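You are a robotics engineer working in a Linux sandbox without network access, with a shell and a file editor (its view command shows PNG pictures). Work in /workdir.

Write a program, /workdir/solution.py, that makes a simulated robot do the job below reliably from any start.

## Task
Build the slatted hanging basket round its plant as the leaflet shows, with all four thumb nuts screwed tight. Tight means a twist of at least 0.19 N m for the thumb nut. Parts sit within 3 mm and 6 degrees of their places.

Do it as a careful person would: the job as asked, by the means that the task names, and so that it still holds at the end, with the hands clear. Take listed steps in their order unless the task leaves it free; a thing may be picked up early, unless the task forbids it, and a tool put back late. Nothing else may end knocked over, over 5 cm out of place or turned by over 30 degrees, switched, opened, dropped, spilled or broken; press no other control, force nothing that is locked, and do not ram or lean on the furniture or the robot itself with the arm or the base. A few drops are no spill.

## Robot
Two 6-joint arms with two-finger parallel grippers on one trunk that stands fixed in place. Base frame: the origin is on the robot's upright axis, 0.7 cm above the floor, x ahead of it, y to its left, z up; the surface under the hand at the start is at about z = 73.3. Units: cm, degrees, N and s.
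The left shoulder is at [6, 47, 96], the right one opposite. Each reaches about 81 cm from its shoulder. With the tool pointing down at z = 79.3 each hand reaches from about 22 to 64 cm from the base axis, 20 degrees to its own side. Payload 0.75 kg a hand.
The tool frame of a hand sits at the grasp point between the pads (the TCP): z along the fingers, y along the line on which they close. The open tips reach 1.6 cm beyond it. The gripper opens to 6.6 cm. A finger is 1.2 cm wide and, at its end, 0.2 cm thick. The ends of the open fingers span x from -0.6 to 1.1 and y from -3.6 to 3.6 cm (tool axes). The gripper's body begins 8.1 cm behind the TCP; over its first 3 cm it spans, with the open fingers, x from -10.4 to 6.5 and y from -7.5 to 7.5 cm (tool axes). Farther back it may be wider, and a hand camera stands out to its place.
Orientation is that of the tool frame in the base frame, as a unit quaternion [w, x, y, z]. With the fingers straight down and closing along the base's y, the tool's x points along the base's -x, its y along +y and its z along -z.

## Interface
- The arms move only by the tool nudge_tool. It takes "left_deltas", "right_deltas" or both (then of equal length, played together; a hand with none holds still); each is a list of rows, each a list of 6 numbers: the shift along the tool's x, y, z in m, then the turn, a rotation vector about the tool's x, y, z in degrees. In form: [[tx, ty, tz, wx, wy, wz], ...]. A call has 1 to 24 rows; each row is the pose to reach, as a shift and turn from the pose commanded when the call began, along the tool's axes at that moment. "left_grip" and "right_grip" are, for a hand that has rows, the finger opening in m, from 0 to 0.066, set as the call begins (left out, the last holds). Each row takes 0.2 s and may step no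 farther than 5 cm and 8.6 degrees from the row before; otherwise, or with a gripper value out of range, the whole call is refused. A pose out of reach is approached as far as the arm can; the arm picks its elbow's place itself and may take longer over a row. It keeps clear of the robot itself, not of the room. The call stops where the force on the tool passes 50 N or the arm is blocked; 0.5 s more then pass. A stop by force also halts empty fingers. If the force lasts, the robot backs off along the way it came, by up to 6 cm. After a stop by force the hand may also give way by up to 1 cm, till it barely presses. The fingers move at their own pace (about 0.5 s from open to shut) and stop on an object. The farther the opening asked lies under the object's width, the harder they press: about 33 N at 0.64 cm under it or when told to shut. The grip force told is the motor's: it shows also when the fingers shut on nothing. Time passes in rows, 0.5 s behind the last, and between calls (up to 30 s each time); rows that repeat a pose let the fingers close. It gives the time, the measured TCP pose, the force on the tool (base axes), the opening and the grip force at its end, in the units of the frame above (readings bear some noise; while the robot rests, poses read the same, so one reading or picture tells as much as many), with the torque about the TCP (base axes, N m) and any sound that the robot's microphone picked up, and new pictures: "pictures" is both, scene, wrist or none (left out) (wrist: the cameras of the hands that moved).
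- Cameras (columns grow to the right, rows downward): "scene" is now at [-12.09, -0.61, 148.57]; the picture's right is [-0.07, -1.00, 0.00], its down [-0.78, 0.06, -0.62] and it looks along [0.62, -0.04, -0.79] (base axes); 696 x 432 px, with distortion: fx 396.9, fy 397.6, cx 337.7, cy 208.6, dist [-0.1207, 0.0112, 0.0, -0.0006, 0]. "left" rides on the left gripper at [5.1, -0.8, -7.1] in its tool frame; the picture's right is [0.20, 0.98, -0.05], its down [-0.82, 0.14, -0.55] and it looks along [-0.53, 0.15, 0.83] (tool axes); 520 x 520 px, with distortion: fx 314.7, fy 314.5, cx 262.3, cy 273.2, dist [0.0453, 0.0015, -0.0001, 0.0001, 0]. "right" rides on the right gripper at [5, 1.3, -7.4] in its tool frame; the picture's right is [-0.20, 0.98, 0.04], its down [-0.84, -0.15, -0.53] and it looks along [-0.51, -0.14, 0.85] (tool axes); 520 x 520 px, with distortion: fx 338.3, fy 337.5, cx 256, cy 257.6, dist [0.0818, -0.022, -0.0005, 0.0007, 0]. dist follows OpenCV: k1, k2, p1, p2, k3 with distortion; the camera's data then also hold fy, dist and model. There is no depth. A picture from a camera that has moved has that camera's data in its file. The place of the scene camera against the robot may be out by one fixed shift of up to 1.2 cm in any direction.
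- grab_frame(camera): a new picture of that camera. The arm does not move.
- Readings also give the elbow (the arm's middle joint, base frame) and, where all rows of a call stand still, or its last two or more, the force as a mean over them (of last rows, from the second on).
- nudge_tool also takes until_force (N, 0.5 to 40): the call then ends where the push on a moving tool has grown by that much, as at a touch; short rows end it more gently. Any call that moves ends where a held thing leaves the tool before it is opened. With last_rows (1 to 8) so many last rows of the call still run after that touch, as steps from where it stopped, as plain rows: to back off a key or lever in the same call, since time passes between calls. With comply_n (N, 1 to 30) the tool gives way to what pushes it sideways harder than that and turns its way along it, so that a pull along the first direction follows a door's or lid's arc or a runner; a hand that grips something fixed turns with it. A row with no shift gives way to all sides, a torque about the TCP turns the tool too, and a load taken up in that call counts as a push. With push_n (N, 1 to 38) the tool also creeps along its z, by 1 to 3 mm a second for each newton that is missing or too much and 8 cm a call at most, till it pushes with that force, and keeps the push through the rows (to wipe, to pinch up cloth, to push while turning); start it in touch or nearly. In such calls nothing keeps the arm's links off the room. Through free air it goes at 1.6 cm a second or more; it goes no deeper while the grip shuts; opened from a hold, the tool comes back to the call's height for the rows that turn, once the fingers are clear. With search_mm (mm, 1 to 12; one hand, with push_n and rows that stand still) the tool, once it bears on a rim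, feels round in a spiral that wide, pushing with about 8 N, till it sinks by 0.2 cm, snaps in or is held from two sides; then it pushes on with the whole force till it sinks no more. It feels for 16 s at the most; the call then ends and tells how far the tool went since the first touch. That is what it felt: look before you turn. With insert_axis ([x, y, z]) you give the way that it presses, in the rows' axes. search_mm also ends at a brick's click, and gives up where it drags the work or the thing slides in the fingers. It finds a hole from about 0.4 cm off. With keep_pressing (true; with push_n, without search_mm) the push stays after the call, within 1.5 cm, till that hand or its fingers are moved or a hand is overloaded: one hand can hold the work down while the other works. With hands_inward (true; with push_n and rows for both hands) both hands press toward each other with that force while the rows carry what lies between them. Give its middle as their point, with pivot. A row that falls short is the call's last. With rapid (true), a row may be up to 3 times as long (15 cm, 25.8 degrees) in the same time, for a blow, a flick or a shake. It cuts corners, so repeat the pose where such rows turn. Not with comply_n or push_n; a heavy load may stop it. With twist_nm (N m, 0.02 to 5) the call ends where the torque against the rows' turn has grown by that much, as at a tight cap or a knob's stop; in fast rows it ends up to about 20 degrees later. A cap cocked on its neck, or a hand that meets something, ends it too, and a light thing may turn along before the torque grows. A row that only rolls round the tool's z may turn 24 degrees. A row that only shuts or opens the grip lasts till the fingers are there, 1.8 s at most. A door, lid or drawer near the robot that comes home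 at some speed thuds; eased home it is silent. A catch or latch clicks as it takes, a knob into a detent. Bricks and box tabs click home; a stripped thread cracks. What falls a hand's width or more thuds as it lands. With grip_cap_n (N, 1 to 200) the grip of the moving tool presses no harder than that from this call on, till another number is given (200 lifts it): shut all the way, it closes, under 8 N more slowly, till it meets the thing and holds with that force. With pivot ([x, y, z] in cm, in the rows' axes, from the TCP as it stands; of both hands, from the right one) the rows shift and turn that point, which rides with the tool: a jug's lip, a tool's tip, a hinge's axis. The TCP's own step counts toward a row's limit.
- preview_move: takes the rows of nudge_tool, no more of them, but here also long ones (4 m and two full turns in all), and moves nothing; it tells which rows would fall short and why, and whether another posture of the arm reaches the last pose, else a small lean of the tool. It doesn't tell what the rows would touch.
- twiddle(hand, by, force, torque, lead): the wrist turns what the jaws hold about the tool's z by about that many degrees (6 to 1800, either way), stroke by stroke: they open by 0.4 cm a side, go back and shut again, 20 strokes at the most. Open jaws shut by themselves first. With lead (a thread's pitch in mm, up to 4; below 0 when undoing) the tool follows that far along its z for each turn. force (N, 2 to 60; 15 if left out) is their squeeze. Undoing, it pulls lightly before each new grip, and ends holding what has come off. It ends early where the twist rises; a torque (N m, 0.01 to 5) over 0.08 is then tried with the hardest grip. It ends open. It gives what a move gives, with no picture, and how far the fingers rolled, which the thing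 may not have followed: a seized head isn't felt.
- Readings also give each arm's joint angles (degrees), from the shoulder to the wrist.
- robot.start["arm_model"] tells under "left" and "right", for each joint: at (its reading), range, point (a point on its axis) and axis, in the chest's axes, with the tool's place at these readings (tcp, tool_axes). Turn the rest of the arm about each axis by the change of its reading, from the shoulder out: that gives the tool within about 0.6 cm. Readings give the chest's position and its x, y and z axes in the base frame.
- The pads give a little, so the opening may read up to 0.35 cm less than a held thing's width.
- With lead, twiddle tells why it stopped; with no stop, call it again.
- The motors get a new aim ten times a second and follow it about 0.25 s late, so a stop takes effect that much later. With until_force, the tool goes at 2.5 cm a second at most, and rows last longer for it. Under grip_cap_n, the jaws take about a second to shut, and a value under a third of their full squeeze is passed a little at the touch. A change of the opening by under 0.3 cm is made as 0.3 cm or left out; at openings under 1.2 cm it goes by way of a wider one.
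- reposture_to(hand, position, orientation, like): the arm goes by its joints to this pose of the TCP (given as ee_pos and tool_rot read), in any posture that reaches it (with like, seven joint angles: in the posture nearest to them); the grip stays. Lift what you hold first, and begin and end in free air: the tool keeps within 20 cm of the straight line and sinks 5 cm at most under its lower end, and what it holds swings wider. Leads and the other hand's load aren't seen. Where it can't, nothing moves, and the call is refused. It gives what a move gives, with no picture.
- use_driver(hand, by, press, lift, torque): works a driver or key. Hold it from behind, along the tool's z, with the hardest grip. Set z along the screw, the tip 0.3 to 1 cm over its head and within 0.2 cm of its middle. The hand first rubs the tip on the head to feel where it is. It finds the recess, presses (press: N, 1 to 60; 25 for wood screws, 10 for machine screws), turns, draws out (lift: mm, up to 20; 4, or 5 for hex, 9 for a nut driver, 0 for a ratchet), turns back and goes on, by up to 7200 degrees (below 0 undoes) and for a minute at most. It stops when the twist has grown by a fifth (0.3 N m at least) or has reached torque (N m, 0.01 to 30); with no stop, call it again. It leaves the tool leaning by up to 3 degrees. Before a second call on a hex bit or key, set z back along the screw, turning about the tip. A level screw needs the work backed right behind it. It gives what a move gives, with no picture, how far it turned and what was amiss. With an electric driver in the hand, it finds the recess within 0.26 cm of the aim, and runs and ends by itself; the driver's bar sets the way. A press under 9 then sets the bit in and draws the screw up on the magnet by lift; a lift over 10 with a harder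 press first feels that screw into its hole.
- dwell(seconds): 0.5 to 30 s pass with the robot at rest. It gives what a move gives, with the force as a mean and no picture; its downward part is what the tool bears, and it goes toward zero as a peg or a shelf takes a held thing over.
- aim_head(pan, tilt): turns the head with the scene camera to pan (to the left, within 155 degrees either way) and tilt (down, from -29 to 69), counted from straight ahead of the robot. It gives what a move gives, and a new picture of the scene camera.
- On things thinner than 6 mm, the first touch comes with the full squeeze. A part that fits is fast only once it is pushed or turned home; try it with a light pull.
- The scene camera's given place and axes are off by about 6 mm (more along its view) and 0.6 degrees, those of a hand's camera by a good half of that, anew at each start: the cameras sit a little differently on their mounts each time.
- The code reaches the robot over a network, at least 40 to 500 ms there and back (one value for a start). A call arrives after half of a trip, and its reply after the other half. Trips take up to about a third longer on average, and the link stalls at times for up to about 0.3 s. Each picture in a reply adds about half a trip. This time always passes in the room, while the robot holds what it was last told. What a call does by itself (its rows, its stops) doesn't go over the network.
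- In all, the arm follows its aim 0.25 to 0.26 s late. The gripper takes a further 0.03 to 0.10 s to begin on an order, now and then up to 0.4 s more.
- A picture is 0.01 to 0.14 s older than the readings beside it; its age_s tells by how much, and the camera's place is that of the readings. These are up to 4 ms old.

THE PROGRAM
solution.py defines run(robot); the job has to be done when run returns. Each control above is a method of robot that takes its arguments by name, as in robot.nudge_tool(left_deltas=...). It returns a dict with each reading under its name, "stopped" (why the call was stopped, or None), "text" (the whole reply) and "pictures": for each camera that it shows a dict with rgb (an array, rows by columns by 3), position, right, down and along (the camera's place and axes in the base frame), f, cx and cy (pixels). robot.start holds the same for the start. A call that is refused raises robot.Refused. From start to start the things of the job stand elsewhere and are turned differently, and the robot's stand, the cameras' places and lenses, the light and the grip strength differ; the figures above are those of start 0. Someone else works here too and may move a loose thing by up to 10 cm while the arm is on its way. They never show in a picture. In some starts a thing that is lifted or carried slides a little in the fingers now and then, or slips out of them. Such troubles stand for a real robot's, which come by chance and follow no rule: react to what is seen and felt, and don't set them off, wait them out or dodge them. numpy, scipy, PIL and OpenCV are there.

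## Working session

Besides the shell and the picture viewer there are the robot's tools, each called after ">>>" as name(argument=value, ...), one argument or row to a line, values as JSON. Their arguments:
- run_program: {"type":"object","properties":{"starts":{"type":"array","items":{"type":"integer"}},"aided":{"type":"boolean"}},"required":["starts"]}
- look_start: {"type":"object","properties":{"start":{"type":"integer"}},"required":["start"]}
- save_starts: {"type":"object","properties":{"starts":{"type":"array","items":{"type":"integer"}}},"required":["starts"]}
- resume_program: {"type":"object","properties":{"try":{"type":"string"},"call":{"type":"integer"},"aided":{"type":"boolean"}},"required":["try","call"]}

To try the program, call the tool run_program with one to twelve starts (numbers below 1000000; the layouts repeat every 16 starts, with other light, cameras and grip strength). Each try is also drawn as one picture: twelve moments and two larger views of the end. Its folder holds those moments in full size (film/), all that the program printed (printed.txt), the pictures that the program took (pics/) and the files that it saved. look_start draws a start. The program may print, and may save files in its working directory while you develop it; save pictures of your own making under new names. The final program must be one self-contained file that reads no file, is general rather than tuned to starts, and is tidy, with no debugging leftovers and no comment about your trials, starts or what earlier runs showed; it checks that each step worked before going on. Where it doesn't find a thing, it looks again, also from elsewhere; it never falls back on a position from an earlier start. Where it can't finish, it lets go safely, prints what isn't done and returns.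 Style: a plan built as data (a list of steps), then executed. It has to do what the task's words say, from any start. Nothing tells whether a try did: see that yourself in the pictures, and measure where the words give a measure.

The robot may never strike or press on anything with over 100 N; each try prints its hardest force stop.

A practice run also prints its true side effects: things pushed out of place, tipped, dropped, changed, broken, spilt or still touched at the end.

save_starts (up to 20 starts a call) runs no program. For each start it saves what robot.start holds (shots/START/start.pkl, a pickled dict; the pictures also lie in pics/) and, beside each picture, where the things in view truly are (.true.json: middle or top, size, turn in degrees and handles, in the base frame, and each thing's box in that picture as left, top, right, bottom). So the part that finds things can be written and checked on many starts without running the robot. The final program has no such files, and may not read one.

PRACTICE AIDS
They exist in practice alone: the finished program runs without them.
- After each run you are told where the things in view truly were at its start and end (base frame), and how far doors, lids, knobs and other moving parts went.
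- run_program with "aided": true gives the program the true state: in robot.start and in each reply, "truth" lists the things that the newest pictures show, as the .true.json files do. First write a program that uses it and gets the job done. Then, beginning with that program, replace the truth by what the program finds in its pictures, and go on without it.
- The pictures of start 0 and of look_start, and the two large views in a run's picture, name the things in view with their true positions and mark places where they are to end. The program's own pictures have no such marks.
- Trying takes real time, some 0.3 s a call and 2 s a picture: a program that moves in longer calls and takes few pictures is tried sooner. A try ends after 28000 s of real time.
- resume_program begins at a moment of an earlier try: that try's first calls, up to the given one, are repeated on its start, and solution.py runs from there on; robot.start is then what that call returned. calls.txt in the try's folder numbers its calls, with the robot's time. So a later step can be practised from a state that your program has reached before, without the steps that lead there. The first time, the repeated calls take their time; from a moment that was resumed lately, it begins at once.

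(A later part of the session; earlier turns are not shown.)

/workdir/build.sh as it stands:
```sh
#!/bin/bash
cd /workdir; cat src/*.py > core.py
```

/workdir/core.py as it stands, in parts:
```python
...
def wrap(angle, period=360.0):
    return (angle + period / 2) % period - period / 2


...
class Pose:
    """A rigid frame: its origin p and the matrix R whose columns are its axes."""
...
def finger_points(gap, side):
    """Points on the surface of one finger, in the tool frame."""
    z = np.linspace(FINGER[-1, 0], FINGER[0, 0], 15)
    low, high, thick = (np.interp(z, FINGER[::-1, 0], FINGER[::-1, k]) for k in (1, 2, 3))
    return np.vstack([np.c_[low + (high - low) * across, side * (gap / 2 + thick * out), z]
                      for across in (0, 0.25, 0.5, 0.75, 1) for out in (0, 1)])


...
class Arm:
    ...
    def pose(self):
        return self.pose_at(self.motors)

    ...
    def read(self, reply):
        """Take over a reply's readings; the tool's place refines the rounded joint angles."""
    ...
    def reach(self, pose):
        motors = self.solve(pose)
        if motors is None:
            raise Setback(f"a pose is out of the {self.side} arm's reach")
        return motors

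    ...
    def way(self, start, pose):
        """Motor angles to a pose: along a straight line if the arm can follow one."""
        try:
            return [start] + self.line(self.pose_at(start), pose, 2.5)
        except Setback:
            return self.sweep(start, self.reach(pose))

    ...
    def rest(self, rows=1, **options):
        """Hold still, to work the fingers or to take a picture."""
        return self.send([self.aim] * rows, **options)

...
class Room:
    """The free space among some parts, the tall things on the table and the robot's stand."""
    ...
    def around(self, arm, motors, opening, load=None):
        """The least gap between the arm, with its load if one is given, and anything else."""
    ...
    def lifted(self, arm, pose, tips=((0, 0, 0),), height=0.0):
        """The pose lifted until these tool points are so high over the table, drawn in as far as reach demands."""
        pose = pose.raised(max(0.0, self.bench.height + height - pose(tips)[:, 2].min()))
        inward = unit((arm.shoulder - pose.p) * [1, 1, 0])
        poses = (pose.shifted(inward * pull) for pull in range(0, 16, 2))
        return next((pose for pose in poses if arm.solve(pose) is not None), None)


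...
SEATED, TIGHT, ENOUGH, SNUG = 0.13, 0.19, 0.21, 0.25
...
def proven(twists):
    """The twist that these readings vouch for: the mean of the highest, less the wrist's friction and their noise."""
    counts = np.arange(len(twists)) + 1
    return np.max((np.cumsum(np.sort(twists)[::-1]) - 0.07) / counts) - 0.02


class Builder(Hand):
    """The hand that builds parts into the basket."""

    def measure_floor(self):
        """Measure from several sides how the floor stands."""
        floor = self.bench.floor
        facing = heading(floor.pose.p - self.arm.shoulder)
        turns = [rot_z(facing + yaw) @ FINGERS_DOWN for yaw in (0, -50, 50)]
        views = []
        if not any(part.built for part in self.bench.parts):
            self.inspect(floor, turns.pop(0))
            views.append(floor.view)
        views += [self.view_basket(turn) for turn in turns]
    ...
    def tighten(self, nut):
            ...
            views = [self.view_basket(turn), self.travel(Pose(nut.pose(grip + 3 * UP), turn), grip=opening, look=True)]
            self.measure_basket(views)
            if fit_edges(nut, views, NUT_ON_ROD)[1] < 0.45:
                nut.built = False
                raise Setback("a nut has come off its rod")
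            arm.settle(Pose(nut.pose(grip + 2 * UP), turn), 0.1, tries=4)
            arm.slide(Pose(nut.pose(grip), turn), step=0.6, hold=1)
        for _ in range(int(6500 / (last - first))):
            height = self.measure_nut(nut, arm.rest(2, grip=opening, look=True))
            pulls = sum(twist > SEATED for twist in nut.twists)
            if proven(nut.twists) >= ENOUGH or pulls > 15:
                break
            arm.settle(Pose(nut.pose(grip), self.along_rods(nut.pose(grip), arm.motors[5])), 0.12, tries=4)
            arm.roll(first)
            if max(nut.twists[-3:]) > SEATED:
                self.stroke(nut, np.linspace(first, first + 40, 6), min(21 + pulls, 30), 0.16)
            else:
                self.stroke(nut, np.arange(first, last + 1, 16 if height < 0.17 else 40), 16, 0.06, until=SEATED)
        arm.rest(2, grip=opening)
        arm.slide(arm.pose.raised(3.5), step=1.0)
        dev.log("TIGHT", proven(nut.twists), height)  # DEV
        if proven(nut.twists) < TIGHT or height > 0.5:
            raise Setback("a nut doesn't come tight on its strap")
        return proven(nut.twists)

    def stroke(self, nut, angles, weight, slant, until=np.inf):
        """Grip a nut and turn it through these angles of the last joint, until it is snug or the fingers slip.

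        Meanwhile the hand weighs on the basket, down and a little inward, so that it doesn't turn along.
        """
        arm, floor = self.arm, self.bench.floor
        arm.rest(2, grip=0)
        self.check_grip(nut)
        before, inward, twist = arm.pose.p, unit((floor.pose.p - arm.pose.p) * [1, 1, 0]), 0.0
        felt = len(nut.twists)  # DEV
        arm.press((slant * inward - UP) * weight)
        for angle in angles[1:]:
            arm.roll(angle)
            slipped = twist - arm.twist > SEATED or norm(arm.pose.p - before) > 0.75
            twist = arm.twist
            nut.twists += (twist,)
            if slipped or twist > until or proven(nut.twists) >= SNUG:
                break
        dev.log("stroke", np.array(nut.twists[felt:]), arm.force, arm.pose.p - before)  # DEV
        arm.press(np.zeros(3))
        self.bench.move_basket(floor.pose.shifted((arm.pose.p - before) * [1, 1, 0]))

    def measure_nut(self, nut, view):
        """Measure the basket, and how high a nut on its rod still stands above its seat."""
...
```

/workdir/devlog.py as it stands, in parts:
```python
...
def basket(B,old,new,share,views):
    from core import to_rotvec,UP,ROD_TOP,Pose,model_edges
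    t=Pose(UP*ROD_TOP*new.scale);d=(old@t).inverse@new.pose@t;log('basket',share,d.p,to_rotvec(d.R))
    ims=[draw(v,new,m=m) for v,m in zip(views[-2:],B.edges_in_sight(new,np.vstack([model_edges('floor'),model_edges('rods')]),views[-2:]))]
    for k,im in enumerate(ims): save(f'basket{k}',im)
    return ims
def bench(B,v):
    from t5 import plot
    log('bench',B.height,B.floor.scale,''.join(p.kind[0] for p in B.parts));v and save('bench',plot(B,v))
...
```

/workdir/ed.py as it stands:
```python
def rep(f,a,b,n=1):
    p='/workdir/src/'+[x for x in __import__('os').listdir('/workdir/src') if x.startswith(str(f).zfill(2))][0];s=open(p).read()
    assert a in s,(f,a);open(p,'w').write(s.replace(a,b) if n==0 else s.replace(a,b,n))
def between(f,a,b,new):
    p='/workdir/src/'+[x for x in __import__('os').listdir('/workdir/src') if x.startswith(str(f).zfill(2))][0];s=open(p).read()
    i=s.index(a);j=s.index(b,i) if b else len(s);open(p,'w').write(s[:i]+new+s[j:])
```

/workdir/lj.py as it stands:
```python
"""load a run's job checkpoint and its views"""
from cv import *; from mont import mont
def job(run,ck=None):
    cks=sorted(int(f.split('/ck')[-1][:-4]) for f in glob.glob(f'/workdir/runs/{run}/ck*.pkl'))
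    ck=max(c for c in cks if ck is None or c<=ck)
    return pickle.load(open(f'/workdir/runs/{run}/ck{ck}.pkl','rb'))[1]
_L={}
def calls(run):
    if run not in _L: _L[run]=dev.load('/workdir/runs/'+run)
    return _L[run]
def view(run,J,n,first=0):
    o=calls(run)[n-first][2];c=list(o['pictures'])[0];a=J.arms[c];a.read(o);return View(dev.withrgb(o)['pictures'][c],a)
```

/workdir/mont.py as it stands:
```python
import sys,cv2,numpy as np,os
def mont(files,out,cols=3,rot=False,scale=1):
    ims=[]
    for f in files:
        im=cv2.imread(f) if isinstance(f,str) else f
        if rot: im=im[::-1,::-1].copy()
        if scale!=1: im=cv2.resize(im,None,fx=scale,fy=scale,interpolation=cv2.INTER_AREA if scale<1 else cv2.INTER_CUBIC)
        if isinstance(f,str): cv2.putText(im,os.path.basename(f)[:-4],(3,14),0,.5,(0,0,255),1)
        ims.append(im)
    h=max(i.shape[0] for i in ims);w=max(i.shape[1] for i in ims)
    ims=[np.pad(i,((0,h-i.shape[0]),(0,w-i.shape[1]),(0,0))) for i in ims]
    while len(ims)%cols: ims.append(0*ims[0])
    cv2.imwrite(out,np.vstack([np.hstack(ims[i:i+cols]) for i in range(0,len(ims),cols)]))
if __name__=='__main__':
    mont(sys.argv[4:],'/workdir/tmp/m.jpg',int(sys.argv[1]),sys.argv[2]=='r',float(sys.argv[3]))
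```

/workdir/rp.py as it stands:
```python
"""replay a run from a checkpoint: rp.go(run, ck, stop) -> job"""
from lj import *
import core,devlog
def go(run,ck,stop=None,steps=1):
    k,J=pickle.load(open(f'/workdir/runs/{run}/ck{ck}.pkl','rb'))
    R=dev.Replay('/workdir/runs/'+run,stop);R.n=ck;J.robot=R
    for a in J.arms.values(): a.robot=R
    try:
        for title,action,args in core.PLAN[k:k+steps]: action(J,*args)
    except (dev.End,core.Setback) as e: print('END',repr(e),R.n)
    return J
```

```bash
cd /workdir && cat > t47.py <<'EOF'
import re,sys,glob
import numpy as np
def arrs(l): return [np.array(x.split(),float) for x in re.findall(r'\[([-0-9. e]+)\]',l)]
for d in sorted(glob.glob(f'runs/{sys.argv[1]}*')):
    L=open(d+'/log.txt').read().split('\n');tw=[0];out=[]
    for i,l in enumerate(L):
        if ' stroke ' in l:
            a=arrs(l);pull=max(tw[-3:])>.13;w=min(21+sum(t>.13 for t in tw),30);tw+=list(a[1])
            m=re.search(r'w (\d+)',l)
            if m: w=int(m[1])
            b=next((x for x in L[i+1:i+3] if 'basket' in x),None)
            if pull: out.append(f"w{w}/{a[3][2]*-10:.0f}/{-arrs(b)[-1][2] if b else 99:.0f}°({' '.join(str(int(round(t*100))) for t in a[1])})")
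        if 'TIGHT' in l: out.append('=>'+l.split()[2]+' | ');tw=[0]
    print(d[5:],*out)
EOF
python t47.py 036
```

```text
036_start112 w22/0/-0°(23 31 35) =>0.28 |  w22/0/1°(12 23 25 29 41) =>0.32 |  w22/1/0°(14 17 28 32 33) =>0.27 |  w22/0/-0°(16 19 29 38) =>0.29 | 
036_start120 w22/11/-0°(12) w22/8/-0°(15) w23/6/0°(23 27 35) =>0.26 |  w22/7/-2°(1 19 23 4) w24/7/-0°(-7 8) =>0.22 |  w22/6/3°(12 19 22 24 29) =>0.21 |  w22/7/0°(-2 20) w23/7/1°(-2 22) w24/9/0°(-1) w24/8/1°(-6 10) w25/8/3°(18) w26/6/4°(14 25) w28/14/0°(-16) w28/6/4°(41) =>0.32 | 
036_start121 w22/10/-0°(13 19) w23/8/-1°(11) w23/8/-1°(36) =>0.27 |  w22/7/-0°(3 20) w23/8/-1°(0 17) w24/8/-2°(1 18) w25/8/-1°(0) w25/7/-1°(-5) w25/8/-1°(2 19) w26/8/-1°(-2) w26/8/-0°(-10) w26/8/-1°(-1) w27/9/-1°(4) w27/9/-1°(-1) w27/9/-1°(0) w28/9/99°(3) =>0.2 |  w22/5/1°(23 30 33) =>0.26 |  w22/8/0°(7) w22/9/0°(14 10) w23/3/0°(31 39) =>0.3 | 
036_start122 w22/0/0°(18 29 36) =>0.27 |  w22/0/0°(36) =>0.27 |  w22/0/-0°(26 34) =>0.25 |  w22/0/0°(20 33 44) =>0.35 | 
036_start131
036_start144 w22/-0/15°(19 28 29 25 26) =>0.24 |  w22/0/-0°(16 19 32 34) =>0.28 |  w22/0/0°(20 29 39) =>0.3 |  w22/1/17°(15 25 27 21 16) w27/1/31°(24 29 20 25 28) =>0.24 | 
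036_start146 w22/2/0°(30 23 24 34) =>0.26 |  w22/2/1°(25 32 47) =>0.38 |  w22/1/0°(24 30 43) =>0.34 |  w22/3/-0°(25 30 20 30 40) =>0.31 | 
036_start150
036_start151 w22/1/0°(19 25 35) =>0.26 |  w22/1/0°(24 33 37) =>0.29 |  w22/2/0°(7 13 22 25 33) =>0.24 |  w22/0/1°(31 34) =>0.27 | 
036_start155 w22/2/0°(25 34 33) =>0.28 |  w22/3/0°(1 24 32 43) =>0.34 |  w22/6/-0°(5 10 9 11 12) =>0.38 |  w22/9/0°(-2 16) w23/8/-0°(1) w23/8/-0°(2) w23/8/0°(-5) w24/7/0°(8) w24/8/-0°(10) w24/6/-0°(11 22 38) =>0.29 | 
036_start158 w22/2/-0°(22 31 41) =>0.32 |  w22/2/0°(23 27 37) =>0.28 |  =>0.22 |  w22/4/-0°(-5 22 31 33) =>0.27 | 
036_start85 w22/3/-0°(30 30 37) =>0.28 |  w22/5/1°(-1 16 26 29 41) =>0.32 |  w22/4/2°(-1 21 29 33) =>0.26 |  w22/5/2°(5 24 27 35) =>0.26 | 
```

```bash
cd /workdir && python - <<'EOF'
from ed import *
rep(85,'''    """The hand that builds parts into the basket."""
''','''    """The hand that builds parts into the basket."""

    weight = 20     # N on a nut while tightening it: more if the basket turns along, less if the fingers slide down
''')
rep(85,'''            height = self.measure_nut(nut, arm.rest(2, grip=opening, look=True))
            pulls = sum(twist > SEATED for twist in nut.twists)
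            if proven(nut.twists) >= ENOUGH or pulls > 15:
                break
''','''            yaw = self.bench.floor.pose.yaw
            height = self.measure_nut(nut, arm.rest(2, grip=opening, look=True))
            if wrap(yaw - self.bench.floor.pose.yaw) > 5:
                self.weight = min(self.weight + 3, 30)
            if proven(nut.twists) >= ENOUGH or sum(twist > SEATED for twist in nut.twists) > 15:
                break
''')
rep(85,'''                self.stroke(nut, np.linspace(first, first + 40, 6), min(21 + pulls, 30), 0.16)
            else:
                self.stroke(nut, np.arange(first, last + 1, 16 if height < 0.17 else 40), 16, 0.06, until=SEATED)
''','''                self.stroke(nut, np.linspace(first, first + 40, 6), self.weight, 0.16)
            else:
                angles = np.arange(first, last + 1, 16 if height < 0.17 else 40)
                self.stroke(nut, angles, min(self.weight, 16), 0.06, until=SEATED)
''')
rep(85,'''        dev.log("stroke", np.array(nut.twists[felt:]), arm.force, arm.pose.p - before)  # DEV
''','''        dev.log("stroke", np.array(nut.twists[felt:]), arm.force, arm.pose.p - before, "w", weight)  # DEV
        if before[2] - arm.pose.p[2] > 0.55:
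            self.weight = max(weight - 3, 10)
''')
EOF
./build.sh; sed -n 150,175p runs/036_start121/log.txt | cut -c1-150; grep -n "SETBACK" runs/036_start121/log.txt
```

```text
[368] hold white share 0.86 [-0.   -0.02 -0.03] [ 0.43  0.24 -0.17]
[368] basket 0.8 [-0.01  0.05 -0.02] [ 0.17 -0.15  0.15]
[379] settled [ 0.09  0.01 -0.02  0.02 -0.   -0.12]
[380] depth 0.3 [ 0.09 -0.02 -0.17  0.09 -0.02 -0.2 ] [1.2 0.6 2.4]
[381] depth 0.9 [ 0.05 -0.01 -0.12  0.07 -0.01 -0.16] [-0.1 -0.1  1.9]
[381] hold white share 0.86 [0.01 0.01 0.02] [ 0.11 -0.15  0.07]
[382] down 0.7 [ 0.05  0.02 -0.16] [ 1.6 -0.6  1.6]
[386] basket 0.8 [-0.01 -0.01 -0.02] [ 0.02 -0.14 -0.04]
[386] seat white share 0.88 [-0.01  0.03  0.06] [-0.06 -0.31  0.16]
[386] === STEP 10 thread a white slat of layer 4 on the rods t 910.8 real 742
[386] TAKE white [34.74  1.04 74.52] 1.87 -0.27 drop 0.7
[388] look white share 0.84 [ 0.01 -0.05 -0.  ] [-0.2  -0.09  0.18] z 74.52
[389] look white share 0.82 [0.02 0.02 0.05] [-0.07  0.09 -0.11] z 74.57
[391] at grasp [-0.13 -0.06 -0.07] [1.2 1.5 0. ]
[392] gap 1.75 1.87
[393] hold white share 0.86 [0.03 0.07 0.12] [ 0.27 -0.3   0.53]
[395] hold white share 0.83 [-0.03 -0.04 -0.18] [ 0.47  1.73 -0.34]
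[395] basket 0.83 [ 0.05  0.02 -0.  ] [ 0.05 -0.19 -0.11]
[399] settled [-0.02  0.   -0.06 -0.02 -0.   -0.07]
[400] depth 0.3 [ 0.07 -0.06  0.05  0.07 -0.07  0.04] [1.  1.  1.1]
[401] depth 0.9 [ 0.02  0.07  0.08  0.03 -0.01  0.05] [0.8 0.3 1.8]
[401] hold white share 0.79 [ 0.01 -0.01 -0.01] [ 0.23 -0.16 -0.11]
[402] down 0.7 [0.05 0.05 0.09] [-0.4  0.6  1.4]
[406] basket 0.83 [-0.01 -0.   -0.01] [-0.   -0.17 -0.09]
[406] seat white share 0.95 [ 0.    0.01 -0.05] [-0.2  -0.17 -0.1 ]
[406] === STEP 11 thread a white slat of layer 4 on the rods t 951.6 real 772
66:[161] !!! SETBACK Setback('there is no clear way for the right arm')
77:[218] !!! SETBACK Setback("a brown slat doesn't look as expected")
```

```bash
cd /workdir && cat src/70_choose.py; sed -n 70,220p src/40_parts.py
```

```text
# ---------------------------------------------------------------- choosing grasps and places

SITE_ROOM = 9.5            # half the width of the square that is cleared for the floor


def seat_of(kind, layer, side):
    """Where a part belongs in the floor's frame, at scale 1. Layers count from the floor, whose boards run along x."""
    height = SIZE["floor"][2] + min(layer, 6) * SIZE["brown"][2]
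    if kind == "plant":
        return Pose(UP * height)
    if kind == "nut":
        return Pose(CORNERS[side] + UP * (height + SIZE["strap"][2]))
    turn = rot_z(90 if kind in SLATS and layer % 2 == 0 else 0)
    return Pose(turn @ [0, side * ROD, height], turn)


def seat_poses(floor, kind, seat):
    """The poses in which a part sits in its seat, one for each way round."""
    step = {"plant": 10, "nut": 15}.get(kind, 180)
    return [floor.pose @ Pose(seat.p * floor.scale, seat.R @ rot_z(yaw)) for yaw in range(0, 360, step)]


def rod_height(floor, seat):
    """How far the rods' ends stand above a seat."""
    return (ROD_TOP - seat.p[2]) * floor.scale


class Planner:
    """Chooses which hand takes what, how, and where it is put."""

    def __init__(self, bench, arms):
        self.bench, self.arms = bench, arms
        self.builder = min(arms, key=lambda arm: arm.reach_to(bench.floor.pose.p))
        self.misses = []        # poses of the tool at which it has failed to take something

    def room(self, without=None, adding=()):
        parts = [part for part in self.bench.parts if part is not without]
        return Room(self.bench, parts + list(adding))

    def room_for(self, part):
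        """The room for the hand that takes a part."""
        return self.room(part, [replace(part, kind="rods")] * (part.kind == "floor"))

    def takes(self, arm, part, grasps, most=40):
        """Those of these grasps with which an arm can take a part, as (cost, grasp), the best first."""
        room, ways = self.room_for(part), []
        for grasp in grasps:
            tool = part.pose @ grasp.tool
            if arm.reach_to(tool.p) < 78 and len(ways) < most:
                cost = grasp.cost + room.strain(arm, part.pose, grasp)
                cost += sum(3 * ramp(norm(to_rotvec(miss.R.T @ tool.R)), 70, 0)
                            for miss in self.misses if norm(miss.p - tool.p) < 2)
                if cost < np.inf:
                    ways.append((cost, grasp))
        return sorted(ways, key=lambda way: way[0])

    def fittings(self, floor, kind, seat, room):
        """The grasps with which the builder can bring a part to its seat.

        Each comes with its cost, the part's pose in the seat and how far above it the hand must let go.
        """
        arm, top, ways, tried = self.builder, rod_height(floor, seat), {}, {}
        drops = {"plant": [0], "strap": [0], "nut": [top]}.get(kind, [0, 0.7, 1.4, 2.1, 2.8, 3.5])

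        def judge(pose, grasp):
            if arm.solve((pose @ grasp.tool).raised(top + 2.5), margin=3) is None:
                return np.inf, 0
            costs = ((room.strain(arm, pose.raised(drop), grasp, top - drop + 1, 0.6) + drop, drop) for drop in drops)
            return next((cost for cost in costs if cost[0] < np.inf), (np.inf, 0))

        for grasp in grasps_of(kind, floor.scale):
            for pose in seat_poses(floor, kind, seat) if grasp.builds else ():
                key = tuple(np.round((pose @ grasp.tool)(np.eye(3) * 10).ravel(), 2))
                if key not in tried:
                    tried[key] = judge(pose, grasp)
                if tried[key][0] < ways.get(grasp, [np.inf])[0]:
                    ways[grasp] = (tried[key][0], pose, tried[key][1])
        return ways

    def suits(self, floor, spare=0):
        """Whether the builder could do all the work on the floor where it stands."""
        for tip in floor.at(CORNERS + UP * ROD_TOP):
            facing = rot_z(heading(tip - self.builder.shoulder))
            motors = self.builder.solve(Pose(tip + UP * 3, facing @ FINGERS_DOWN), margin=3)
            if motors is None or motors[2] < 42 + spare:
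                return False
        room = Room(self.bench, [floor, Part("plant", floor.pose.raised(floor.size[2]), floor.scale)])
        return all(self.fittings(floor, "brown", seat_of("brown", layer, side), room)
                   for layer in (0, 1) for side in (-1, 1))

    def within_reach(self, part, among):
        """Whether a hand could take a part if only these things stood round it."""
        room = Room(self.bench, [other for other in among if other is not part])
        return any(room.strain(arm, part.pose, grasp) < np.inf for grasp in part.grasps
                   for arm in self.arms if arm.reach_to(part.pose(grasp.tool.p)) < 78)

    def floor_grasp(self, site, among):
        """The builder's best grasp for carrying the floor to a site among these parts, if it has one."""
        floor = self.bench.floor
        ways = [(grasp.cost, grasp) for grasp in grasps_of("floor", floor.scale)]
        for pose in (floor.pose, site):
            room = Room(self.bench, [*among, Part("rods", pose, floor.scale)])
            ways = [(cost + room.strain(self.builder, pose, grasp), grasp) for cost, grasp in ways if cost < np.inf]
        cost, grasp = min(ways, key=lambda way: way[0], default=(np.inf, None))
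        return grasp if cost < np.inf else None

    def choose_site(self):
        """Choose the builder and where it is to build. Returns that pose, and the floor's grasp if it has to move."""
        bench, floor = self.bench, self.bench.floor
        self.builder = min(self.arms, key=lambda arm: arm.reach_to(floor.pose.p))
        hemmed_in = [part for part in bench.loose()
                     if not self.within_reach(part, [floor]) and self.within_reach(part, [])]
        if not hemmed_in and self.suits(floor) and self._firm_ground(floor.pose.p[None], floor.pose.R)[0]:
            return floor.pose, None
        places = bench.points[::5, ::5].reshape(-1, 3)
        off_reach = np.abs(self.builder.reach_to(places) - 42)
        good = (off_reach < 7) & (bench.look_up(bench.from_tall, places) > 18)
        places, off_reach, sites = places[good], off_reach[good], []
        for turn in range(-45, 46, 15):
            facing = rot_z(floor.pose.yaw + turn)
            cost = norm(places - floor.pose.p) / 8 + abs(turn) / 40 + off_reach / 6
            cost += 3 * ~self._firm_ground(places, facing)
            cost[bench.look_up(bench.from_edge, places) < 13] = np.inf
            for part in bench.loose():
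                cost += np.abs(((part.skin() - places[:, None]) @ facing)[..., :2]).max(-1).min(-1) < SITE_ROOM
            sites += [(value, Pose(place, facing)) for value, place in zip(cost, places) if value < np.inf]
        for _, pose in sorted(sites, key=lambda site: site[0])[:300]:
            there = replace(floor, pose=pose)
            if (self.suits(there, spare=5) and self.floor_grasp(pose, [])
                    and all(self.within_reach(part, [replace(there, scale=floor.scale * 1.15)]) for part in hemmed_in)):
                return pose, self.floor_grasp(pose, [])
        raise Setback("there is no place within reach to build the basket")

    def _firm_ground(self, places, facing):
        """Where the floor wouldn't rock on the mat's edge."""
        corners = places[:, None] + CORNERS * 1.3 * self.bench.floor.scale @ facing.T
        return ((self.bench.look_up(self.bench.from_mat, corners).min(1) > 0)
                | (self.bench.look_up(self.bench.from_mat, places) < -4))

    def in_the_way(self):
        """The parts that have fallen over, lie on the site, or that no hand could take once the basket is built."""
        bench = self.bench
        basket = Part("basket", bench.site, bench.floor.scale)
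        for part in sorted(bench.loose(), key=lambda part: part.kind != "plant"):
            near = np.abs(bench.site.inverse(part.skin())[:, :2]).max(1).min()
            if part.tilt or not bench.measured and bench.site is not bench.floor.pose and (
                    near < SITE_ROOM or part.kind == "plant" and not self.floor_grasp(bench.site, [part])):
                yield part
            elif not self.within_reach(part, [replace(basket, kind="floor") if part.kind == "plant" else basket]):
                yield part

    def free_spots(self, part, arms, tilt):
        """Poses in which a part can be set on the table at this tilt, the handiest for these arms first."""
        bench = self.bench
        room = self.room(part, [Part("basket", bench.site, part.scale)])
        places = bench.points[::6, ::6].reshape(-1, 3)
        places = places[np.max([np.abs(arm.reach_to(places) - 46) for arm in arms], 0) < 22]
        gaps = np.array([room.gaps(row + UP * 0.2) for row in bench.points[::2, ::2]]).repeat(2, 0).repeat(2, 1)
        length, width, _ = part.size
        spots, margin = [], LOOP_TOP if part.kind == "strap" and tilt > 45 else 1.5
        for yaw in range(0, 360, 15) if length > width else range(0, 360, 30):
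            spine = places[:, None] + np.linspace(-0.5, 0.5, 9)[:, None] * (length - width) * rot_z(yaw)[:, 0]
            gap = np.minimum(bench.look_up(gaps, spine), bench.look_up(bench.from_edge, spine) - 2).min(1) - width / 2
            from_mat = bench.look_up(bench.from_mat, spine)
            level = (from_mat.min(1) > width / 2 + 1) | (from_mat.max(1) < -width / 2 - 1) & (part.kind != "strap")
            cost = np.max([np.abs(arm.reach_to(places) - 44) for arm in arms], 0) - 2 * np.minimum(gap, 3.5)
            cost += norm(places - part.pose.p) / 10 + abs(wrap(yaw - part.pose.yaw)) / 90
            cost += np.where(level, 0, 3 if part.kind in SLATS else np.inf)
            cost += 0.5 * np.maximum(0, 19 - norm((places - bench.site.p)[:, :2]))
            cost[gap <= margin] = np.inf
            spots += [(value, place, yaw) for value, place in zip(cost, places) if value < np.inf]
        return (part.lying(place, yaw, tilt).pose for _, place, yaw in sorted(spots, key=lambda spot: spot[0])[:2500])

    def next_move(self, part, wanted):
        """The move (arm, grasp, spot) that rights a fallen part, or else makes it easier to take; if there is one."""
        tipping, room = [grasp for grasp in part.grasps if grasp.builds], self.room(part)
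        if part.tilt == 180:        # a nut on its head can be tipped to any side
            part.pose = min((part.pose @ Pose(R=rot_z(spin)) for spin in range(0, 360, 15)), key=lambda pose: min(
                room.strain(arm, pose, grasp) + (arm is not self.builder) for arm in self.arms for grasp in tipping))
        return (part.tilt and self.shift(part, tipping, TOPPLED[part.kind][part.tilt], wanted)
                or self.shift(part, part.grasps, part.tilt, wanted))

    def shift(self, part, using, tilt, wanted):
        """A move with one of these grasps that sets a part down at a tilt where the builder can go on with it.

        For an upright part, wanted may list the builder's grasps. Failing that, the builder is to get at it in any way.
        """
        ways = {arm: self.takes(arm, part, using, most=24) for arm in self.arms}
        ways = {arm: found for arm, found in ways.items() if found}
        movers = sorted(ways, key=lambda arm: ways[arm][0][0] + 1.5 * (arm is not self.builder))
        now = self.room(part)
        later = self.room(part, [Part("floor" if part.kind == "plant" else "basket", self.bench.site, part.scale)])
        laid = part.lying(part.foot, 0, tilt)
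        rested = laid.lying(part.foot, 0, laid.tilt)
        if rested.tilt or not wanted:
            wanted = [grasp for grasp in rested.grasps if grasp.builds]
        for grasps, ease in ((wanted, 2.5 if part.tilt else 1.2), (wanted, 4), (rested.grasps[:60], 4)):
            for arm in movers:
                for spot in self.free_spots(part, {arm, self.builder}, tilt):
                    rest = spot @ laid.pose.inverse @ rested.pose
                    if any(later.strain(self.builder, rest, grasp, least=0.9) < ease for grasp in grasps):
                        cost, grasp = min(((cost + now.strain(arm, spot, grasp, least=0.5 if tilt else 0.7), grasp)
                                           for cost, grasp in ways[arm]), key=lambda way: way[0])
                        if cost < ways[arm][0][0] + ease:
                            return arm, grasp, spot
        return None
    edges = [edges_of(block(length, width, 0, height), 0.04)]
    bore = [(0.6, height), (0.5, height), (0.37, height - 0.17), (0.37, height - 0.2)]
    if kind == "strap":
        bore = [(0.6, height), (0.38, height), (0.38, height - 0.03)]
        wire, bend = circle(WIRE / 2, 0, 18) - [LOOP_LEG, 0, 0], LOOP_TOP - LOOP_LEG - WIRE / 2
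        arch = [wire @ rot_y(angle).T + UP * bend for angle in range(0, 181, 15)]
        edges.append(edges_of(np.array([wire + UP * height, *arch, arch[-1] + UP * (height - bend)]), 0.08))
    return np.vstack(edges + [edges_of(turned(bore, x), 0.2) for x in (-ROD, ROD)])


@dataclass(eq=False)
class Part:
    kind: str
    pose: Pose
    scale: float
    built: bool = False
    view: View = None       # the close view that it was last measured in
    twists: tuple = (0.0,)  # what the wrist has felt in turning it

    @property
    def size(self):
        return np.array(SIZE[self.kind]) * self.scale

    def at(self, points):
        """Where points of the scale-1 model are."""
        return self.pose(np.asarray(points, float) * self.scale)

    def varied(self, change):
        """A copy, shifted and turned in its own axes and scaled (seven numbers)."""
        return replace(self, pose=self.pose.nudged(change), scale=self.scale * (1 + change[6]))

    @property
    def tilt(self):
        """Which way it lies: 0 if it is upright, else one of the tilts in TOPPLED."""
        angle = np.degrees(np.arccos(np.clip(self.pose.R[2, 2], -1, 1)))
        return min((0, *TOPPLED.get(self.kind, ())), key=lambda tilt: abs(tilt - angle))

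    @property
    def foot(self):
        """The place under its middle."""
        return np.r_[self.pose(UP * self.size[2] / 2)[:2], self.skin()[:, 2].min()]

    def lying(self, foot, yaw, tilt):
        """A copy that lies at this place, tilted about its length."""
        moved = replace(self, pose=Pose(foot, rot_z(yaw) @ rot_x(tilt)))
        return replace(self, pose=moved.pose.shifted(foot - moved.foot))

    @property
    def grasps(self):
        return fallen_grasps(self.kind, self.scale, self.tilt) if self.tilt else grasps_of(self.kind, self.scale)

    def skin(self):
        return self.at(model_skin(self.kind))


@cache
def model_skin(kind):
    """Points all over a part's surface."""
    return np.vstack([box_points((x - a - r, x + a + r), (y - b - r, y + b + r), (low, high), 1.2) if a else
                      np.vstack([circle(r, z, int(3 + 3 * r)) + [x, y, 0] for z in np.linspace(low, high, 8)])
                      for x, y, a, b, r, low, high in PRISMS[kind]])


@dataclass(eq=False)
class Grasp:
    tool: Pose              # in the part's frame
    width: float
    opening: float
    approach: float         # length of the straight way in, along the fingers
    cost: float
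    builds: bool            # whether the part can be built in with it or, if it has fallen over, righted


ROLLS = (0, -12, 12, -24, 24, -32, 32)      # sideways leans of the hand, for what lies far off


def grasp_at(contact, width, play, sole, yaw, lean, roll=0, cost=0.0, builds=False, approach=3.0, beyond=1.8):
    """A grasp at a point of a part, with the fingertips staying above the height of sole."""
    turn = rot_z(yaw) @ rot_x(roll) @ rot_y(-lean) @ FINGERS_DOWN
    opening = min(width + 2 * play, WIDE_OPEN)
    room = contact[2] - sole - 0.65 * abs(turn[2, 0]) - (opening / 2 + 0.2) * abs(turn[2, 1])
    beyond = min(beyond, room / -turn[2, 2])
    return Grasp(Pose(contact + turn[:, 2] * (beyond - FINGERTIP), turn), width, opening, approach,
                 cost + abs(lean) / 30 + abs(roll) / 8, builds)


@cache
def grasps_of(kind, scale):
    """The ways to take an upright part, the best first."""
    def point(x, y, z):
        return np.array([x, y, z]) * scale

    width = SIZE[kind][1] * scale
    if kind in SLATS:
        grasps = [grasp_at(rot_z(yaw) @ point(x, 0, 0.9), width, 0.5 if roll else 0.7, 0.15 if roll else 0.35,
                           yaw, lean, roll, cost=-min(lean, 8) / 15, builds=x == -4.3 and not roll and lean <= 32)
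                  for yaw in (0, 180) for x in (-4.3, 0, 4.3) for lean in (-20, -10, 0, 8, 16, 24, 32, 42)
                  for roll in ROLLS]
    elif kind == "strap":
        leans = (-20, -10, 0, 10, 20, 30, 40, 48)
        grasps = [grasp_at(point(0, 0, 4.3), WIRE * scale, 0.5, 1.0, yaw, lean, roll, builds=not roll and lean <= 20)
                  for yaw in (0, 180) for lean in leans for roll in (0, -12, 12, -24, 24)]
        grasps += [grasp_at(point(0, 0, 2.6), (2 * LOOP_LEG + WIRE) * scale, 0.9, 1.0, yaw + skew, lean,
                            cost=0.5 + abs(skew) / 10, approach=4.5)
                   for yaw in (-90, 90) for skew in (0, -15, 15) for lean in leans]
        grasps += [grasp_at(point(x, 0, 2.0), WIRE * scale, 0.45, 0.6, yaw + skew, lean,
                            cost=3 + abs(skew) / 40, beyond=0.9)
                   for x in (-LOOP_LEG, LOOP_LEG) for yaw in (-90, 90)
                   for skew in range(-40, 41, 10) for lean in (40, 48)]
    elif kind == "nut":
        grasps = [grasp_at(point(0, 0, 1.05), width, 0.7, 0.45 - abs(lean) / 250, yaw, lean, builds=not lean)
                  for yaw in range(0, 360, 15) for lean in (-30, -15, 0, 12, 22, 32, 42)]
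        grasps += [grasp_at(point(0, 0, 1.15), width, 0.7, 0, yaw, lean, cost=1, beyond=0.45)
                   for yaw in range(0, 360, 10) for lean in (44, 50)]
    elif kind == "plant":
        grasps = [grasp_at(point(0, 0, 8.0), width, 1.0, 0, yaw, lean, builds=True, approach=6.5, beyond=1.3)
                  for yaw in range(0, 360, 10) for lean in (42, 50, 60)]
    else:
        grasps = [grasp_at(point(0, 0, 3.2), 2 * RING_RADIUS * scale, 1.0, 2.8 * scale, yaw, lean, approach=4.5)
                  for yaw in range(0, 360, 15) for lean in (-8, 0, 8, 16)]
        grasps += [grasp_at(point(x, y, 11.5), 0.6 * scale, 0.8, 0, yaw, lean, cost=5, approach=5.5, beyond=2.2)
                   for x, y, _ in CORNERS for yaw in range(0, 360, 20) for lean in (0, 15, 25)]
    return sorted(grasps, key=lambda grasp: grasp.cost)


@cache
def fallen_grasps(kind, scale, tilt):
    """The ways to take a part that has fallen over."""
    part = Part(kind, Pose(), scale).lying(np.zeros(3), 0, tilt)
    _, width, height = part.size
    grasps = []
    if kind not in SLATS:
        level = 2.2 if kind == "strap" else 0.8 if tilt == 180 else 1.05
        across = (2 * LOOP_LEG + WIRE) * scale if kind == "strap" else width
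        grasps += [grasp_at(part.at(UP * level), across, 0.7, 0.25 + lean / 250, yaw, lean,
                            builds=(yaw, lean) == (270, -45), beyond=0.6)
                   for yaw in (range(0, 360, 30) if tilt == 180 else (90, 270)) for lean in (0, 15, -22, 30, -45)]
    if kind != "nut":
        grasps += [grasp_at(np.array([x, 0, 1.35]) * scale, height, 0.5, 0, yaw, lean, roll, cost=abs(x) / 2,
                            builds=kind in SLATS and not roll, beyond=0.45 + abs(roll) / 80)
                   for roll in ROLLS for x in (0, -4.3, 4.3) for yaw in (0, 180) for lean in (0, 15, -15, 30)]
    return [replace(grasp, tool=part.pose.inverse @ grasp.tool) for grasp in grasps]
```

```bash
cd /workdir && grep -n "weight" src/85_build.py && sed -n 55,80p runs/036_start121/log.txt | cut -c1-150; ls runs/036_start121/*.pkl | tr '\n' ' '
```

```text
20:    weight = 20     # N on a nut while tightening it: more if the basket turns along, less if the fingers slide down
248:                self.weight = min(self.weight + 3, 30)
254:                self.stroke(nut, np.linspace(first, first + 40, 6), self.weight, 0.16)
257:                self.stroke(nut, angles, min(self.weight, 16), 0.06, until=SEATED)
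265:    def stroke(self, nut, angles, weight, slant, until=np.inf):
275:        arm.press((slant * inward - UP) * weight)
283:        dev.log("stroke", np.array(nut.twists[felt:]), arm.force, arm.pose.p - before, "w", weight)  # DEV
285:            self.weight = max(weight - 3, 10)
[149] hold brown share 0.83 [-0.    0.01  0.01] [ 0.04 -0.05  0.14]
[150] down 0.7 [-0.01  0.11  0.11] [ 1.4 -0.9  1.3]
[154] basket 0.78 [-0.01  0.02  0.01] [ 0.16 -0.04 -0.09]
[154] seat brown share 0.86 [ 0.01 -0.04  0.1 ] [-0.09  0.18 -0.28]
[154] === STEP 5 thread a brown slat of layer 1 on the rods t 365.6 real 374
[154] TAKE brown [ 40.97 -30.64  74.47] 2.32 0.53 drop 0.7
[155] look brown share 0.88 [ 0.07 -0.03 -0.05] [-0.13 -0.05 -0.09] z 74.42
[156] look brown share 0.86 [0.01 0.   0.01] [-0.05 -0.04  0.11] z 74.43
[159] at grasp [ 0.05 -0.03 -0.13] [ 3.1  0.8 -0.5]
[160] gap 1.74 1.87
[161] hold brown share 0.85 [-0.01  0.02  0.02] [0.25 0.15 0.15]
[161] !!! SETBACK Setback('there is no clear way for the right arm')
[168] lower 0.0 [ 0.02  0.08 -0.14] [1.8 0.3 0.7]
[169] lower -0.25 [ 0.    0.08 -0.22] [-9.1  2.7  5.5]
[170] lower -0.5 [ 0.03  0.07 -0.23] [-3.7  1.3  7.8]
[171] lower -0.75 [ 0.04  0.07 -0.24] [-0.1  1.6  9.8]
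[216] find basket 1 0.77 [ 0.06 -0.05 -0.04] -0.04
[216] margin brown [ 50.4 -45.4] 0.78 0.75 90
[216] bench 74.48 1.04 pbfbbbbbbbwwwwssnnnn
[216] TAKE brown [ 45.13 -66.89  74.3 ] 2.32 0.53 drop 0.7
[217] look brown share 0.9 [ 0.14 -0.03 -0.03] [-0.23 -0.1  -0.01] z 74.27
[218] look brown share 0.42 [ 0.04 -0.01 -0.05] [-0.01  0.01 -0.03] z 74.21
[218] !!! SETBACK Setback("a brown slat doesn't look as expected")
[261] find basket 1 0.82 [ 0.06 -0.09 -0.06] -0.15
[261] bench 74.48 1.04 pbfbbbbbbbwwwwssnnnn
[261] TAKE brown [ 37.62 -61.18  74.43] 2.32 0.53 drop 0.7
runs/036_start121/ck105.pkl runs/036_start121/ck1078.pkl runs/036_start121/ck1131.pkl runs/036_start121/ck1233.pkl runs/036_start121/ck1284.pkl runs/036_start121/ck131.pkl runs/036_start121/ck1419.pkl runs/036_start121/ck1421.pkl runs/036_start121/ck154.pkl runs/036_start121/ck279.pkl runs/036_start121/ck307.pkl runs/036_start121/ck334.pkl runs/036_start121/ck360.pkl runs/036_start121/ck386.pkl runs/036_start121/ck406.pkl runs/036_start121/ck428.pkl runs/036_start121/ck46.pkl runs/036_start121/ck472.pkl runs/036_start121/ck512.pkl runs/036_start121/ck562.pkl runs/036_start121/ck612.pkl runs/036_start121/ck653.pkl runs/036_start121/ck692.pkl runs/036_start121/ck710.pkl runs/036_start121/ck828.pkl runs/036_start121/ck869.pkl runs/036_start121/rec.pkl 
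```

```bash
cd /workdir && cat > t48.py <<'EOF'
from rp import *
np.set_printoptions(precision=1,suppress=True,linewidth=200)
orig=Room.route
def route(self,arm,goal,opening,load=None):
    try: return orig(self,arm,goal,opening,load)
    except Setback:
        pickle.dump((self,arm,goal,opening,load),open('tmp/route.pkl','wb'))
        start,end=arm.pose,arm.reach(goal);print(arm.motors,end,start.p,goal.p)
        ends=np.array([self.around(arm,m,opening,load) for m in (arm.motors,end)]);print(ends)
        tips=np.vstack([finger_points(round(opening,1),-1),finger_points(round(opening,1),1),load])
        for backing,cross,height in itertools.product((0,6),(arm.sweep,arm.level_sweep),(12,16.5,20,23.5,27)):
            stops=[self.lifted(arm,pose@Pose([0,0,-backing]),tips,height) for pose in (start,goal)]
            if not all(stops): print(backing,height,'no stop',[s is not None for s in stops]);continue
            P=[arm.way(arm.motors,stops[0]),cross(arm.reach(stops[0]),arm.reach(stops[1])),arm.way(arm.reach(stops[1]),goal)]
            print(backing,cross.__name__,height,*[np.array([self.around(arm,m,opening,load) for m in p]) for p in P])
        raise
Room.route=route
J=go('036_start121',154)
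print(J.bench.floor.pose.p,J.bench.floor.pose.yaw)
EOF
python t48.py 2>&1 | tail -32 | cut -c1-220; python mont.py 3 n 1 runs/036_start121/d/0217_look.jpg runs/036_start121/d/0218_look.jpg runs/036_start121/d/0161_hold.jpg
```

```text
[  12.8   47.8   73.7   16.9   88.4 -155.2] [ 59.5  39.   53.8 -18.1 112.4 138.2] [ 45.8 -32.   78.8] [ 33.9 -10.8  96.7]
[3. 2.]
0 sweep 12 [3.  3.6 4.8 4.8 4.8] [ 4.8  3.2  1.8  0.3 -0.1  0.2  0.4  1.4  0.6 -0.5 -1.3 -1.6 -1.6 -1.9 -1.6 -1.6 -0.8 -0.4 -0.8 -1.2 -1.5 -1.9 -2.1 -2.4 -2.6 -2.4 -2.2 -2.1 -2.  -2.2 -2.1 -1.8 -1.4 -1.  -0.4  0.3  1.1  
0 sweep 16.5 [3.  3.6 4.8 4.8 4.8 4.8 5.3] [ 5.3  3.9  2.5  1.3  0.6  0.6  0.7  1.4  0.3 -0.7 -1.7 -2.7 -2.5 -2.8 -2.1 -1.5 -0.8 -0.1 -0.2 -0.7 -0.9 -1.2 -1.5 -1.5 -1.6 -1.7 -1.9 -1.9 -1.9 -1.6 -1.4 -1.2 -0.7 -0.3  0.4  
0 sweep 20 [3.  3.5 4.8 4.8 4.8 4.8 4.9 5.7 5.7] [ 5.7  5.7  5.3  4.4  3.7  3.3  2.4  1.3  0.2 -0.8 -1.8 -2.6 -2.5 -2.7 -2.6 -1.7 -0.8 -0.1  0.4  0.1 -0.1 -0.5 -0.7 -1.  -1.3 -1.3 -1.6 -1.5 -1.6 -1.4 -1.4 -1.1 -0.7 -0.2 
0 sweep 23.5 [3.  3.6 4.8 4.8 4.8 4.8 5.2 5.7 5.7 5.7] [ 5.7  5.7  5.7  5.7  5.5  4.   2.5  1.2  0.1 -0.9 -1.9 -2.6 -2.6 -2.6 -2.5 -1.6 -0.8 -0.1  0.4  0.4  0.2  0.1 -0.  -0.2 -0.3 -0.3 -0.1 -0.3  0.1  0.2  0.6  1.1  1.5
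0 sweep 27 [3.  3.7 5.  5.1 5.2 5.4 5.7 5.7 5.7 5.7 5.7] [ 5.7  5.7  5.7  5.7  5.7  5.7  5.7  4.3  2.9  1.6  0.3 -0.6 -1.4 -2.1 -2.4 -2.4 -1.6 -0.7  0.2  0.7  1.   1.3  1.6  1.8  2.1  2.4  2.7  3.1  3.5  3.9  4.4  4.9  5
0 level_sweep 12 [3.  3.6 4.8 4.8 4.8] [ 4.8  2.8  0.9  0.2  0.3  1.5 -0.3 -1.9 -2.2 -2.2 -1.3 -0.2  0.6  1.1  1.4  1.6  1.4  1.   0.7  0.4  0.4 -0.6 -1.5 -2.2 -2.6 -2.9 -2.7 -2.5 -2.8 -2.6 -2.4 -2.3 -2.3 -2.6 -2.7 -2.5 
 -1.3 -0.3  0.9  2. ] [2. 2.]
0 level_sweep 16.5 [3.  3.6 4.8 4.8 4.8 4.8 5.3] [ 5.3  3.1  1.   0.3  0.3  1.5 -0.3 -2.  -2.6 -2.5 -1.3 -0.3  0.5  1.   1.4  1.5  1.4  1.2  0.8  0.5  0.5 -0.3 -1.  -1.8 -2.3 -2.8 -2.5 -2.4 -2.5 -2.8 -2.7 -2.6 -2.6 -2.8 
 -1.1 -0.2  0.9  2. ] [2. 2.]
0 level_sweep 20 [3.  3.5 4.8 4.8 4.8 4.8 4.9 5.7 5.7] [ 5.7  5.5  3.7  2.7  2.1  1.3 -0.5 -2.1 -2.6 -2.5 -1.2 -0.2  0.5  1.   1.3  1.4  1.3  1.1  0.8  0.5  0.5 -0.2 -0.9 -1.5 -2.1 -2.2 -2.4 -2.4 -2.5 -2.6 -2.5 -2.7 -2.6
 -0.2  0.9  2. ] [2. 2.]
0 level_sweep 23.5 [3.  3.6 4.8 4.8 4.8 4.8 5.2 5.7 5.7 5.7] [ 5.7  5.7  5.7  5.1  3.1  1.2 -0.6 -2.2 -2.6 -2.4 -1.1 -0.2  0.6  1.2  1.5  1.6  1.6  1.7  1.9  2.2  2.2  1.9  1.6  1.2  1.   0.6  0.4  0.2 -0.  -0.3 -0.3 -0.
  1.6  2.5  3.6] [3.6 2.4 2. ]
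0 level_sweep 27 [3.  3.7 5.  5.1 5.2 5.4 5.7 5.7 5.7 5.7 5.7] [5.7 5.7 5.7 5.7 5.7 4.  2.2 0.8 0.5 0.3 0.2 0.3 0.7 1.5 2.3 3.1 3.8 4.5 5.1 5.6 5.6 5.3 4.9 4.5 4.1 3.7 3.4 3.  2.8 2.6 2.4 2.3 2.3 2.4 2.7 3.1 3.5 4.1 4.9 
6 sweep 12 [3.  3.4 4.7 4.9 5.  5.3] [ 5.3  3.6  2.2  1.4  0.7  0.8  1.3  0.1 -1.  -2.1 -2.5 -2.5 -2.4 -2.1 -1.7 -1.2 -0.6 -0.1 -0.3 -0.6 -0.9 -0.9 -1.1 -1.3 -1.6 -1.6 -1.5 -1.2 -1.  -0.8 -0.3  0.3  1.2  2.2  3.3  4.4  5
6 sweep 16.5 [3.  3.6 4.7 4.8 4.9 5.1 5.7] [ 5.7  4.3  3.   2.1  1.7  1.5  1.2  0.  -1.1 -2.1 -2.6 -2.7 -2.6 -2.7 -2.  -1.3 -0.7 -0.2  0.1  0.1 -0.2 -0.6 -0.7 -0.9 -1.1 -1.  -1.  -0.8 -0.5 -0.3  0.3  1.   1.8  2.7  3.6  
6 sweep 20 [3.  3.5 4.7 4.8 4.8 4.9 5.2 5.7 5.7] [ 5.7  5.7  5.7  4.9  3.7  2.3  0.9 -0.3 -1.4 -2.5 -2.6 -2.7 -2.6 -2.4 -1.7 -1.1 -0.6 -0.2  0.  -0.2 -0.4 -0.6 -0.6 -0.8 -0.7 -0.8 -0.3 -0.3  0.2  0.7  1.4  2.1  3.   3.8 
6 sweep 23.5 [3.  3.7 5.  5.1 5.2 5.4 5.7 5.7 5.7 5.7] [ 5.7  5.7  5.7  5.7  5.7  4.2  2.6  1.2  0.  -1.  -2.  -2.7 -2.7 -2.6 -2.5 -1.9 -1.1 -0.5  0.   0.  -0.  -0.  -0.2 -0.  -0.1  0.1  0.2  0.5  1.   1.5  2.   2.7  3.4
6 sweep 27 [3.  3.8 5.  5.6 5.7 5.7 5.7 5.7 5.7 5.7 5.7 5.7] [ 5.7  5.7  5.7  5.7  5.7  5.7  5.7  5.7  4.3  2.9  1.6  0.5 -0.3 -0.9 -1.2 -1.5 -1.5 -1.  -0.2  0.6  1.   1.4  1.7  2.1  2.4  2.7  3.1  3.5  4.   4.5  5.1  5.
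6 level_sweep 12 [3.  3.4 4.7 4.9 5.  5.3] [ 5.3  3.4  2.2  1.8  2.1  0.3 -1.1 -1.7 -1.6 -0.2  0.2  0.1  0.1  0.2  0.7  1.4  1.2  0.8  0.4 -0.  -0.  -0.7 -1.4 -2.2 -2.6 -2.6 -2.3 -2.5 -2.5 -2.1 -2.1 -2.2 -2.3 -2.5 -2.3 -
  1.6  3.2  4.9  5.7] [5.7 4.8 3.2 2. ]
6 level_sweep 16.5 [3.  3.6 4.7 4.8 4.9 5.1 5.7] [ 5.7  3.8  2.4  1.9  2.   0.1 -1.3 -1.9 -1.6 -0.2  0.9  1.7  2.1  2.5  2.5  2.3  1.9  1.4  0.9  0.3  0.3 -0.5 -0.7 -0.9 -1.  -1.1 -1.2 -1.5 -1.4 -1.7 -1.6 -1.8 -1.5 -1.6 
  3.4  5.   5.7] [5.7 4.8 3.2 2. ]
6 level_sweep 20 [3.  3.5 4.7 4.8 4.8 4.9 5.2 5.7 5.7] [ 5.7  5.7  4.7  3.8  1.7 -0.1 -1.5 -2.1 -1.5 -0.1  1.   1.8  2.3  2.5  2.4  2.2  1.9  1.4  1.2  1.3  1.3  1.1  0.8  0.5  0.2  0.  -0.3 -0.6 -0.6 -0.7 -0.9 -0.9 -1. 
  3.6  5.1  5.7] [5.7 4.8 3.2 2. ]
6 level_sweep 23.5 [3.  3.7 5.  5.1 5.2 5.4 5.7 5.7 5.7 5.7] [ 5.7  5.7  5.7  5.4  3.4  1.3 -0.4 -1.7 -2.2 -1.9 -0.7  0.3  1.   1.5  1.7  1.9  2.1  2.3  2.6  3.   3.   2.7  2.4  2.   1.6  1.2  0.8  0.4  0.3  0.1 -0.2 -0.
  3.9  5.2  5.7] [5.7 4.8 3.2 2. ]
6 level_sweep 27 [3.  3.8 5.  5.6 5.7 5.7 5.7 5.7 5.7 5.7 5.7 5.7] [5.7 5.7 5.7 5.7 5.7 5.7 3.8 2.  0.4 0.2 0.1 0.2 0.5 0.9 1.8 2.7 3.5 4.3 5.1 5.7 5.7 5.3 4.8 4.3 3.7 3.2 2.8 2.3 2.  1.7 1.5 1.5 1.6 1.8 2.3 2.9 3.7 4.6 
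END Setback('there is no clear way for the right arm') 161
[ 40.5 -15.9  74.7] 9.534856427991066
```

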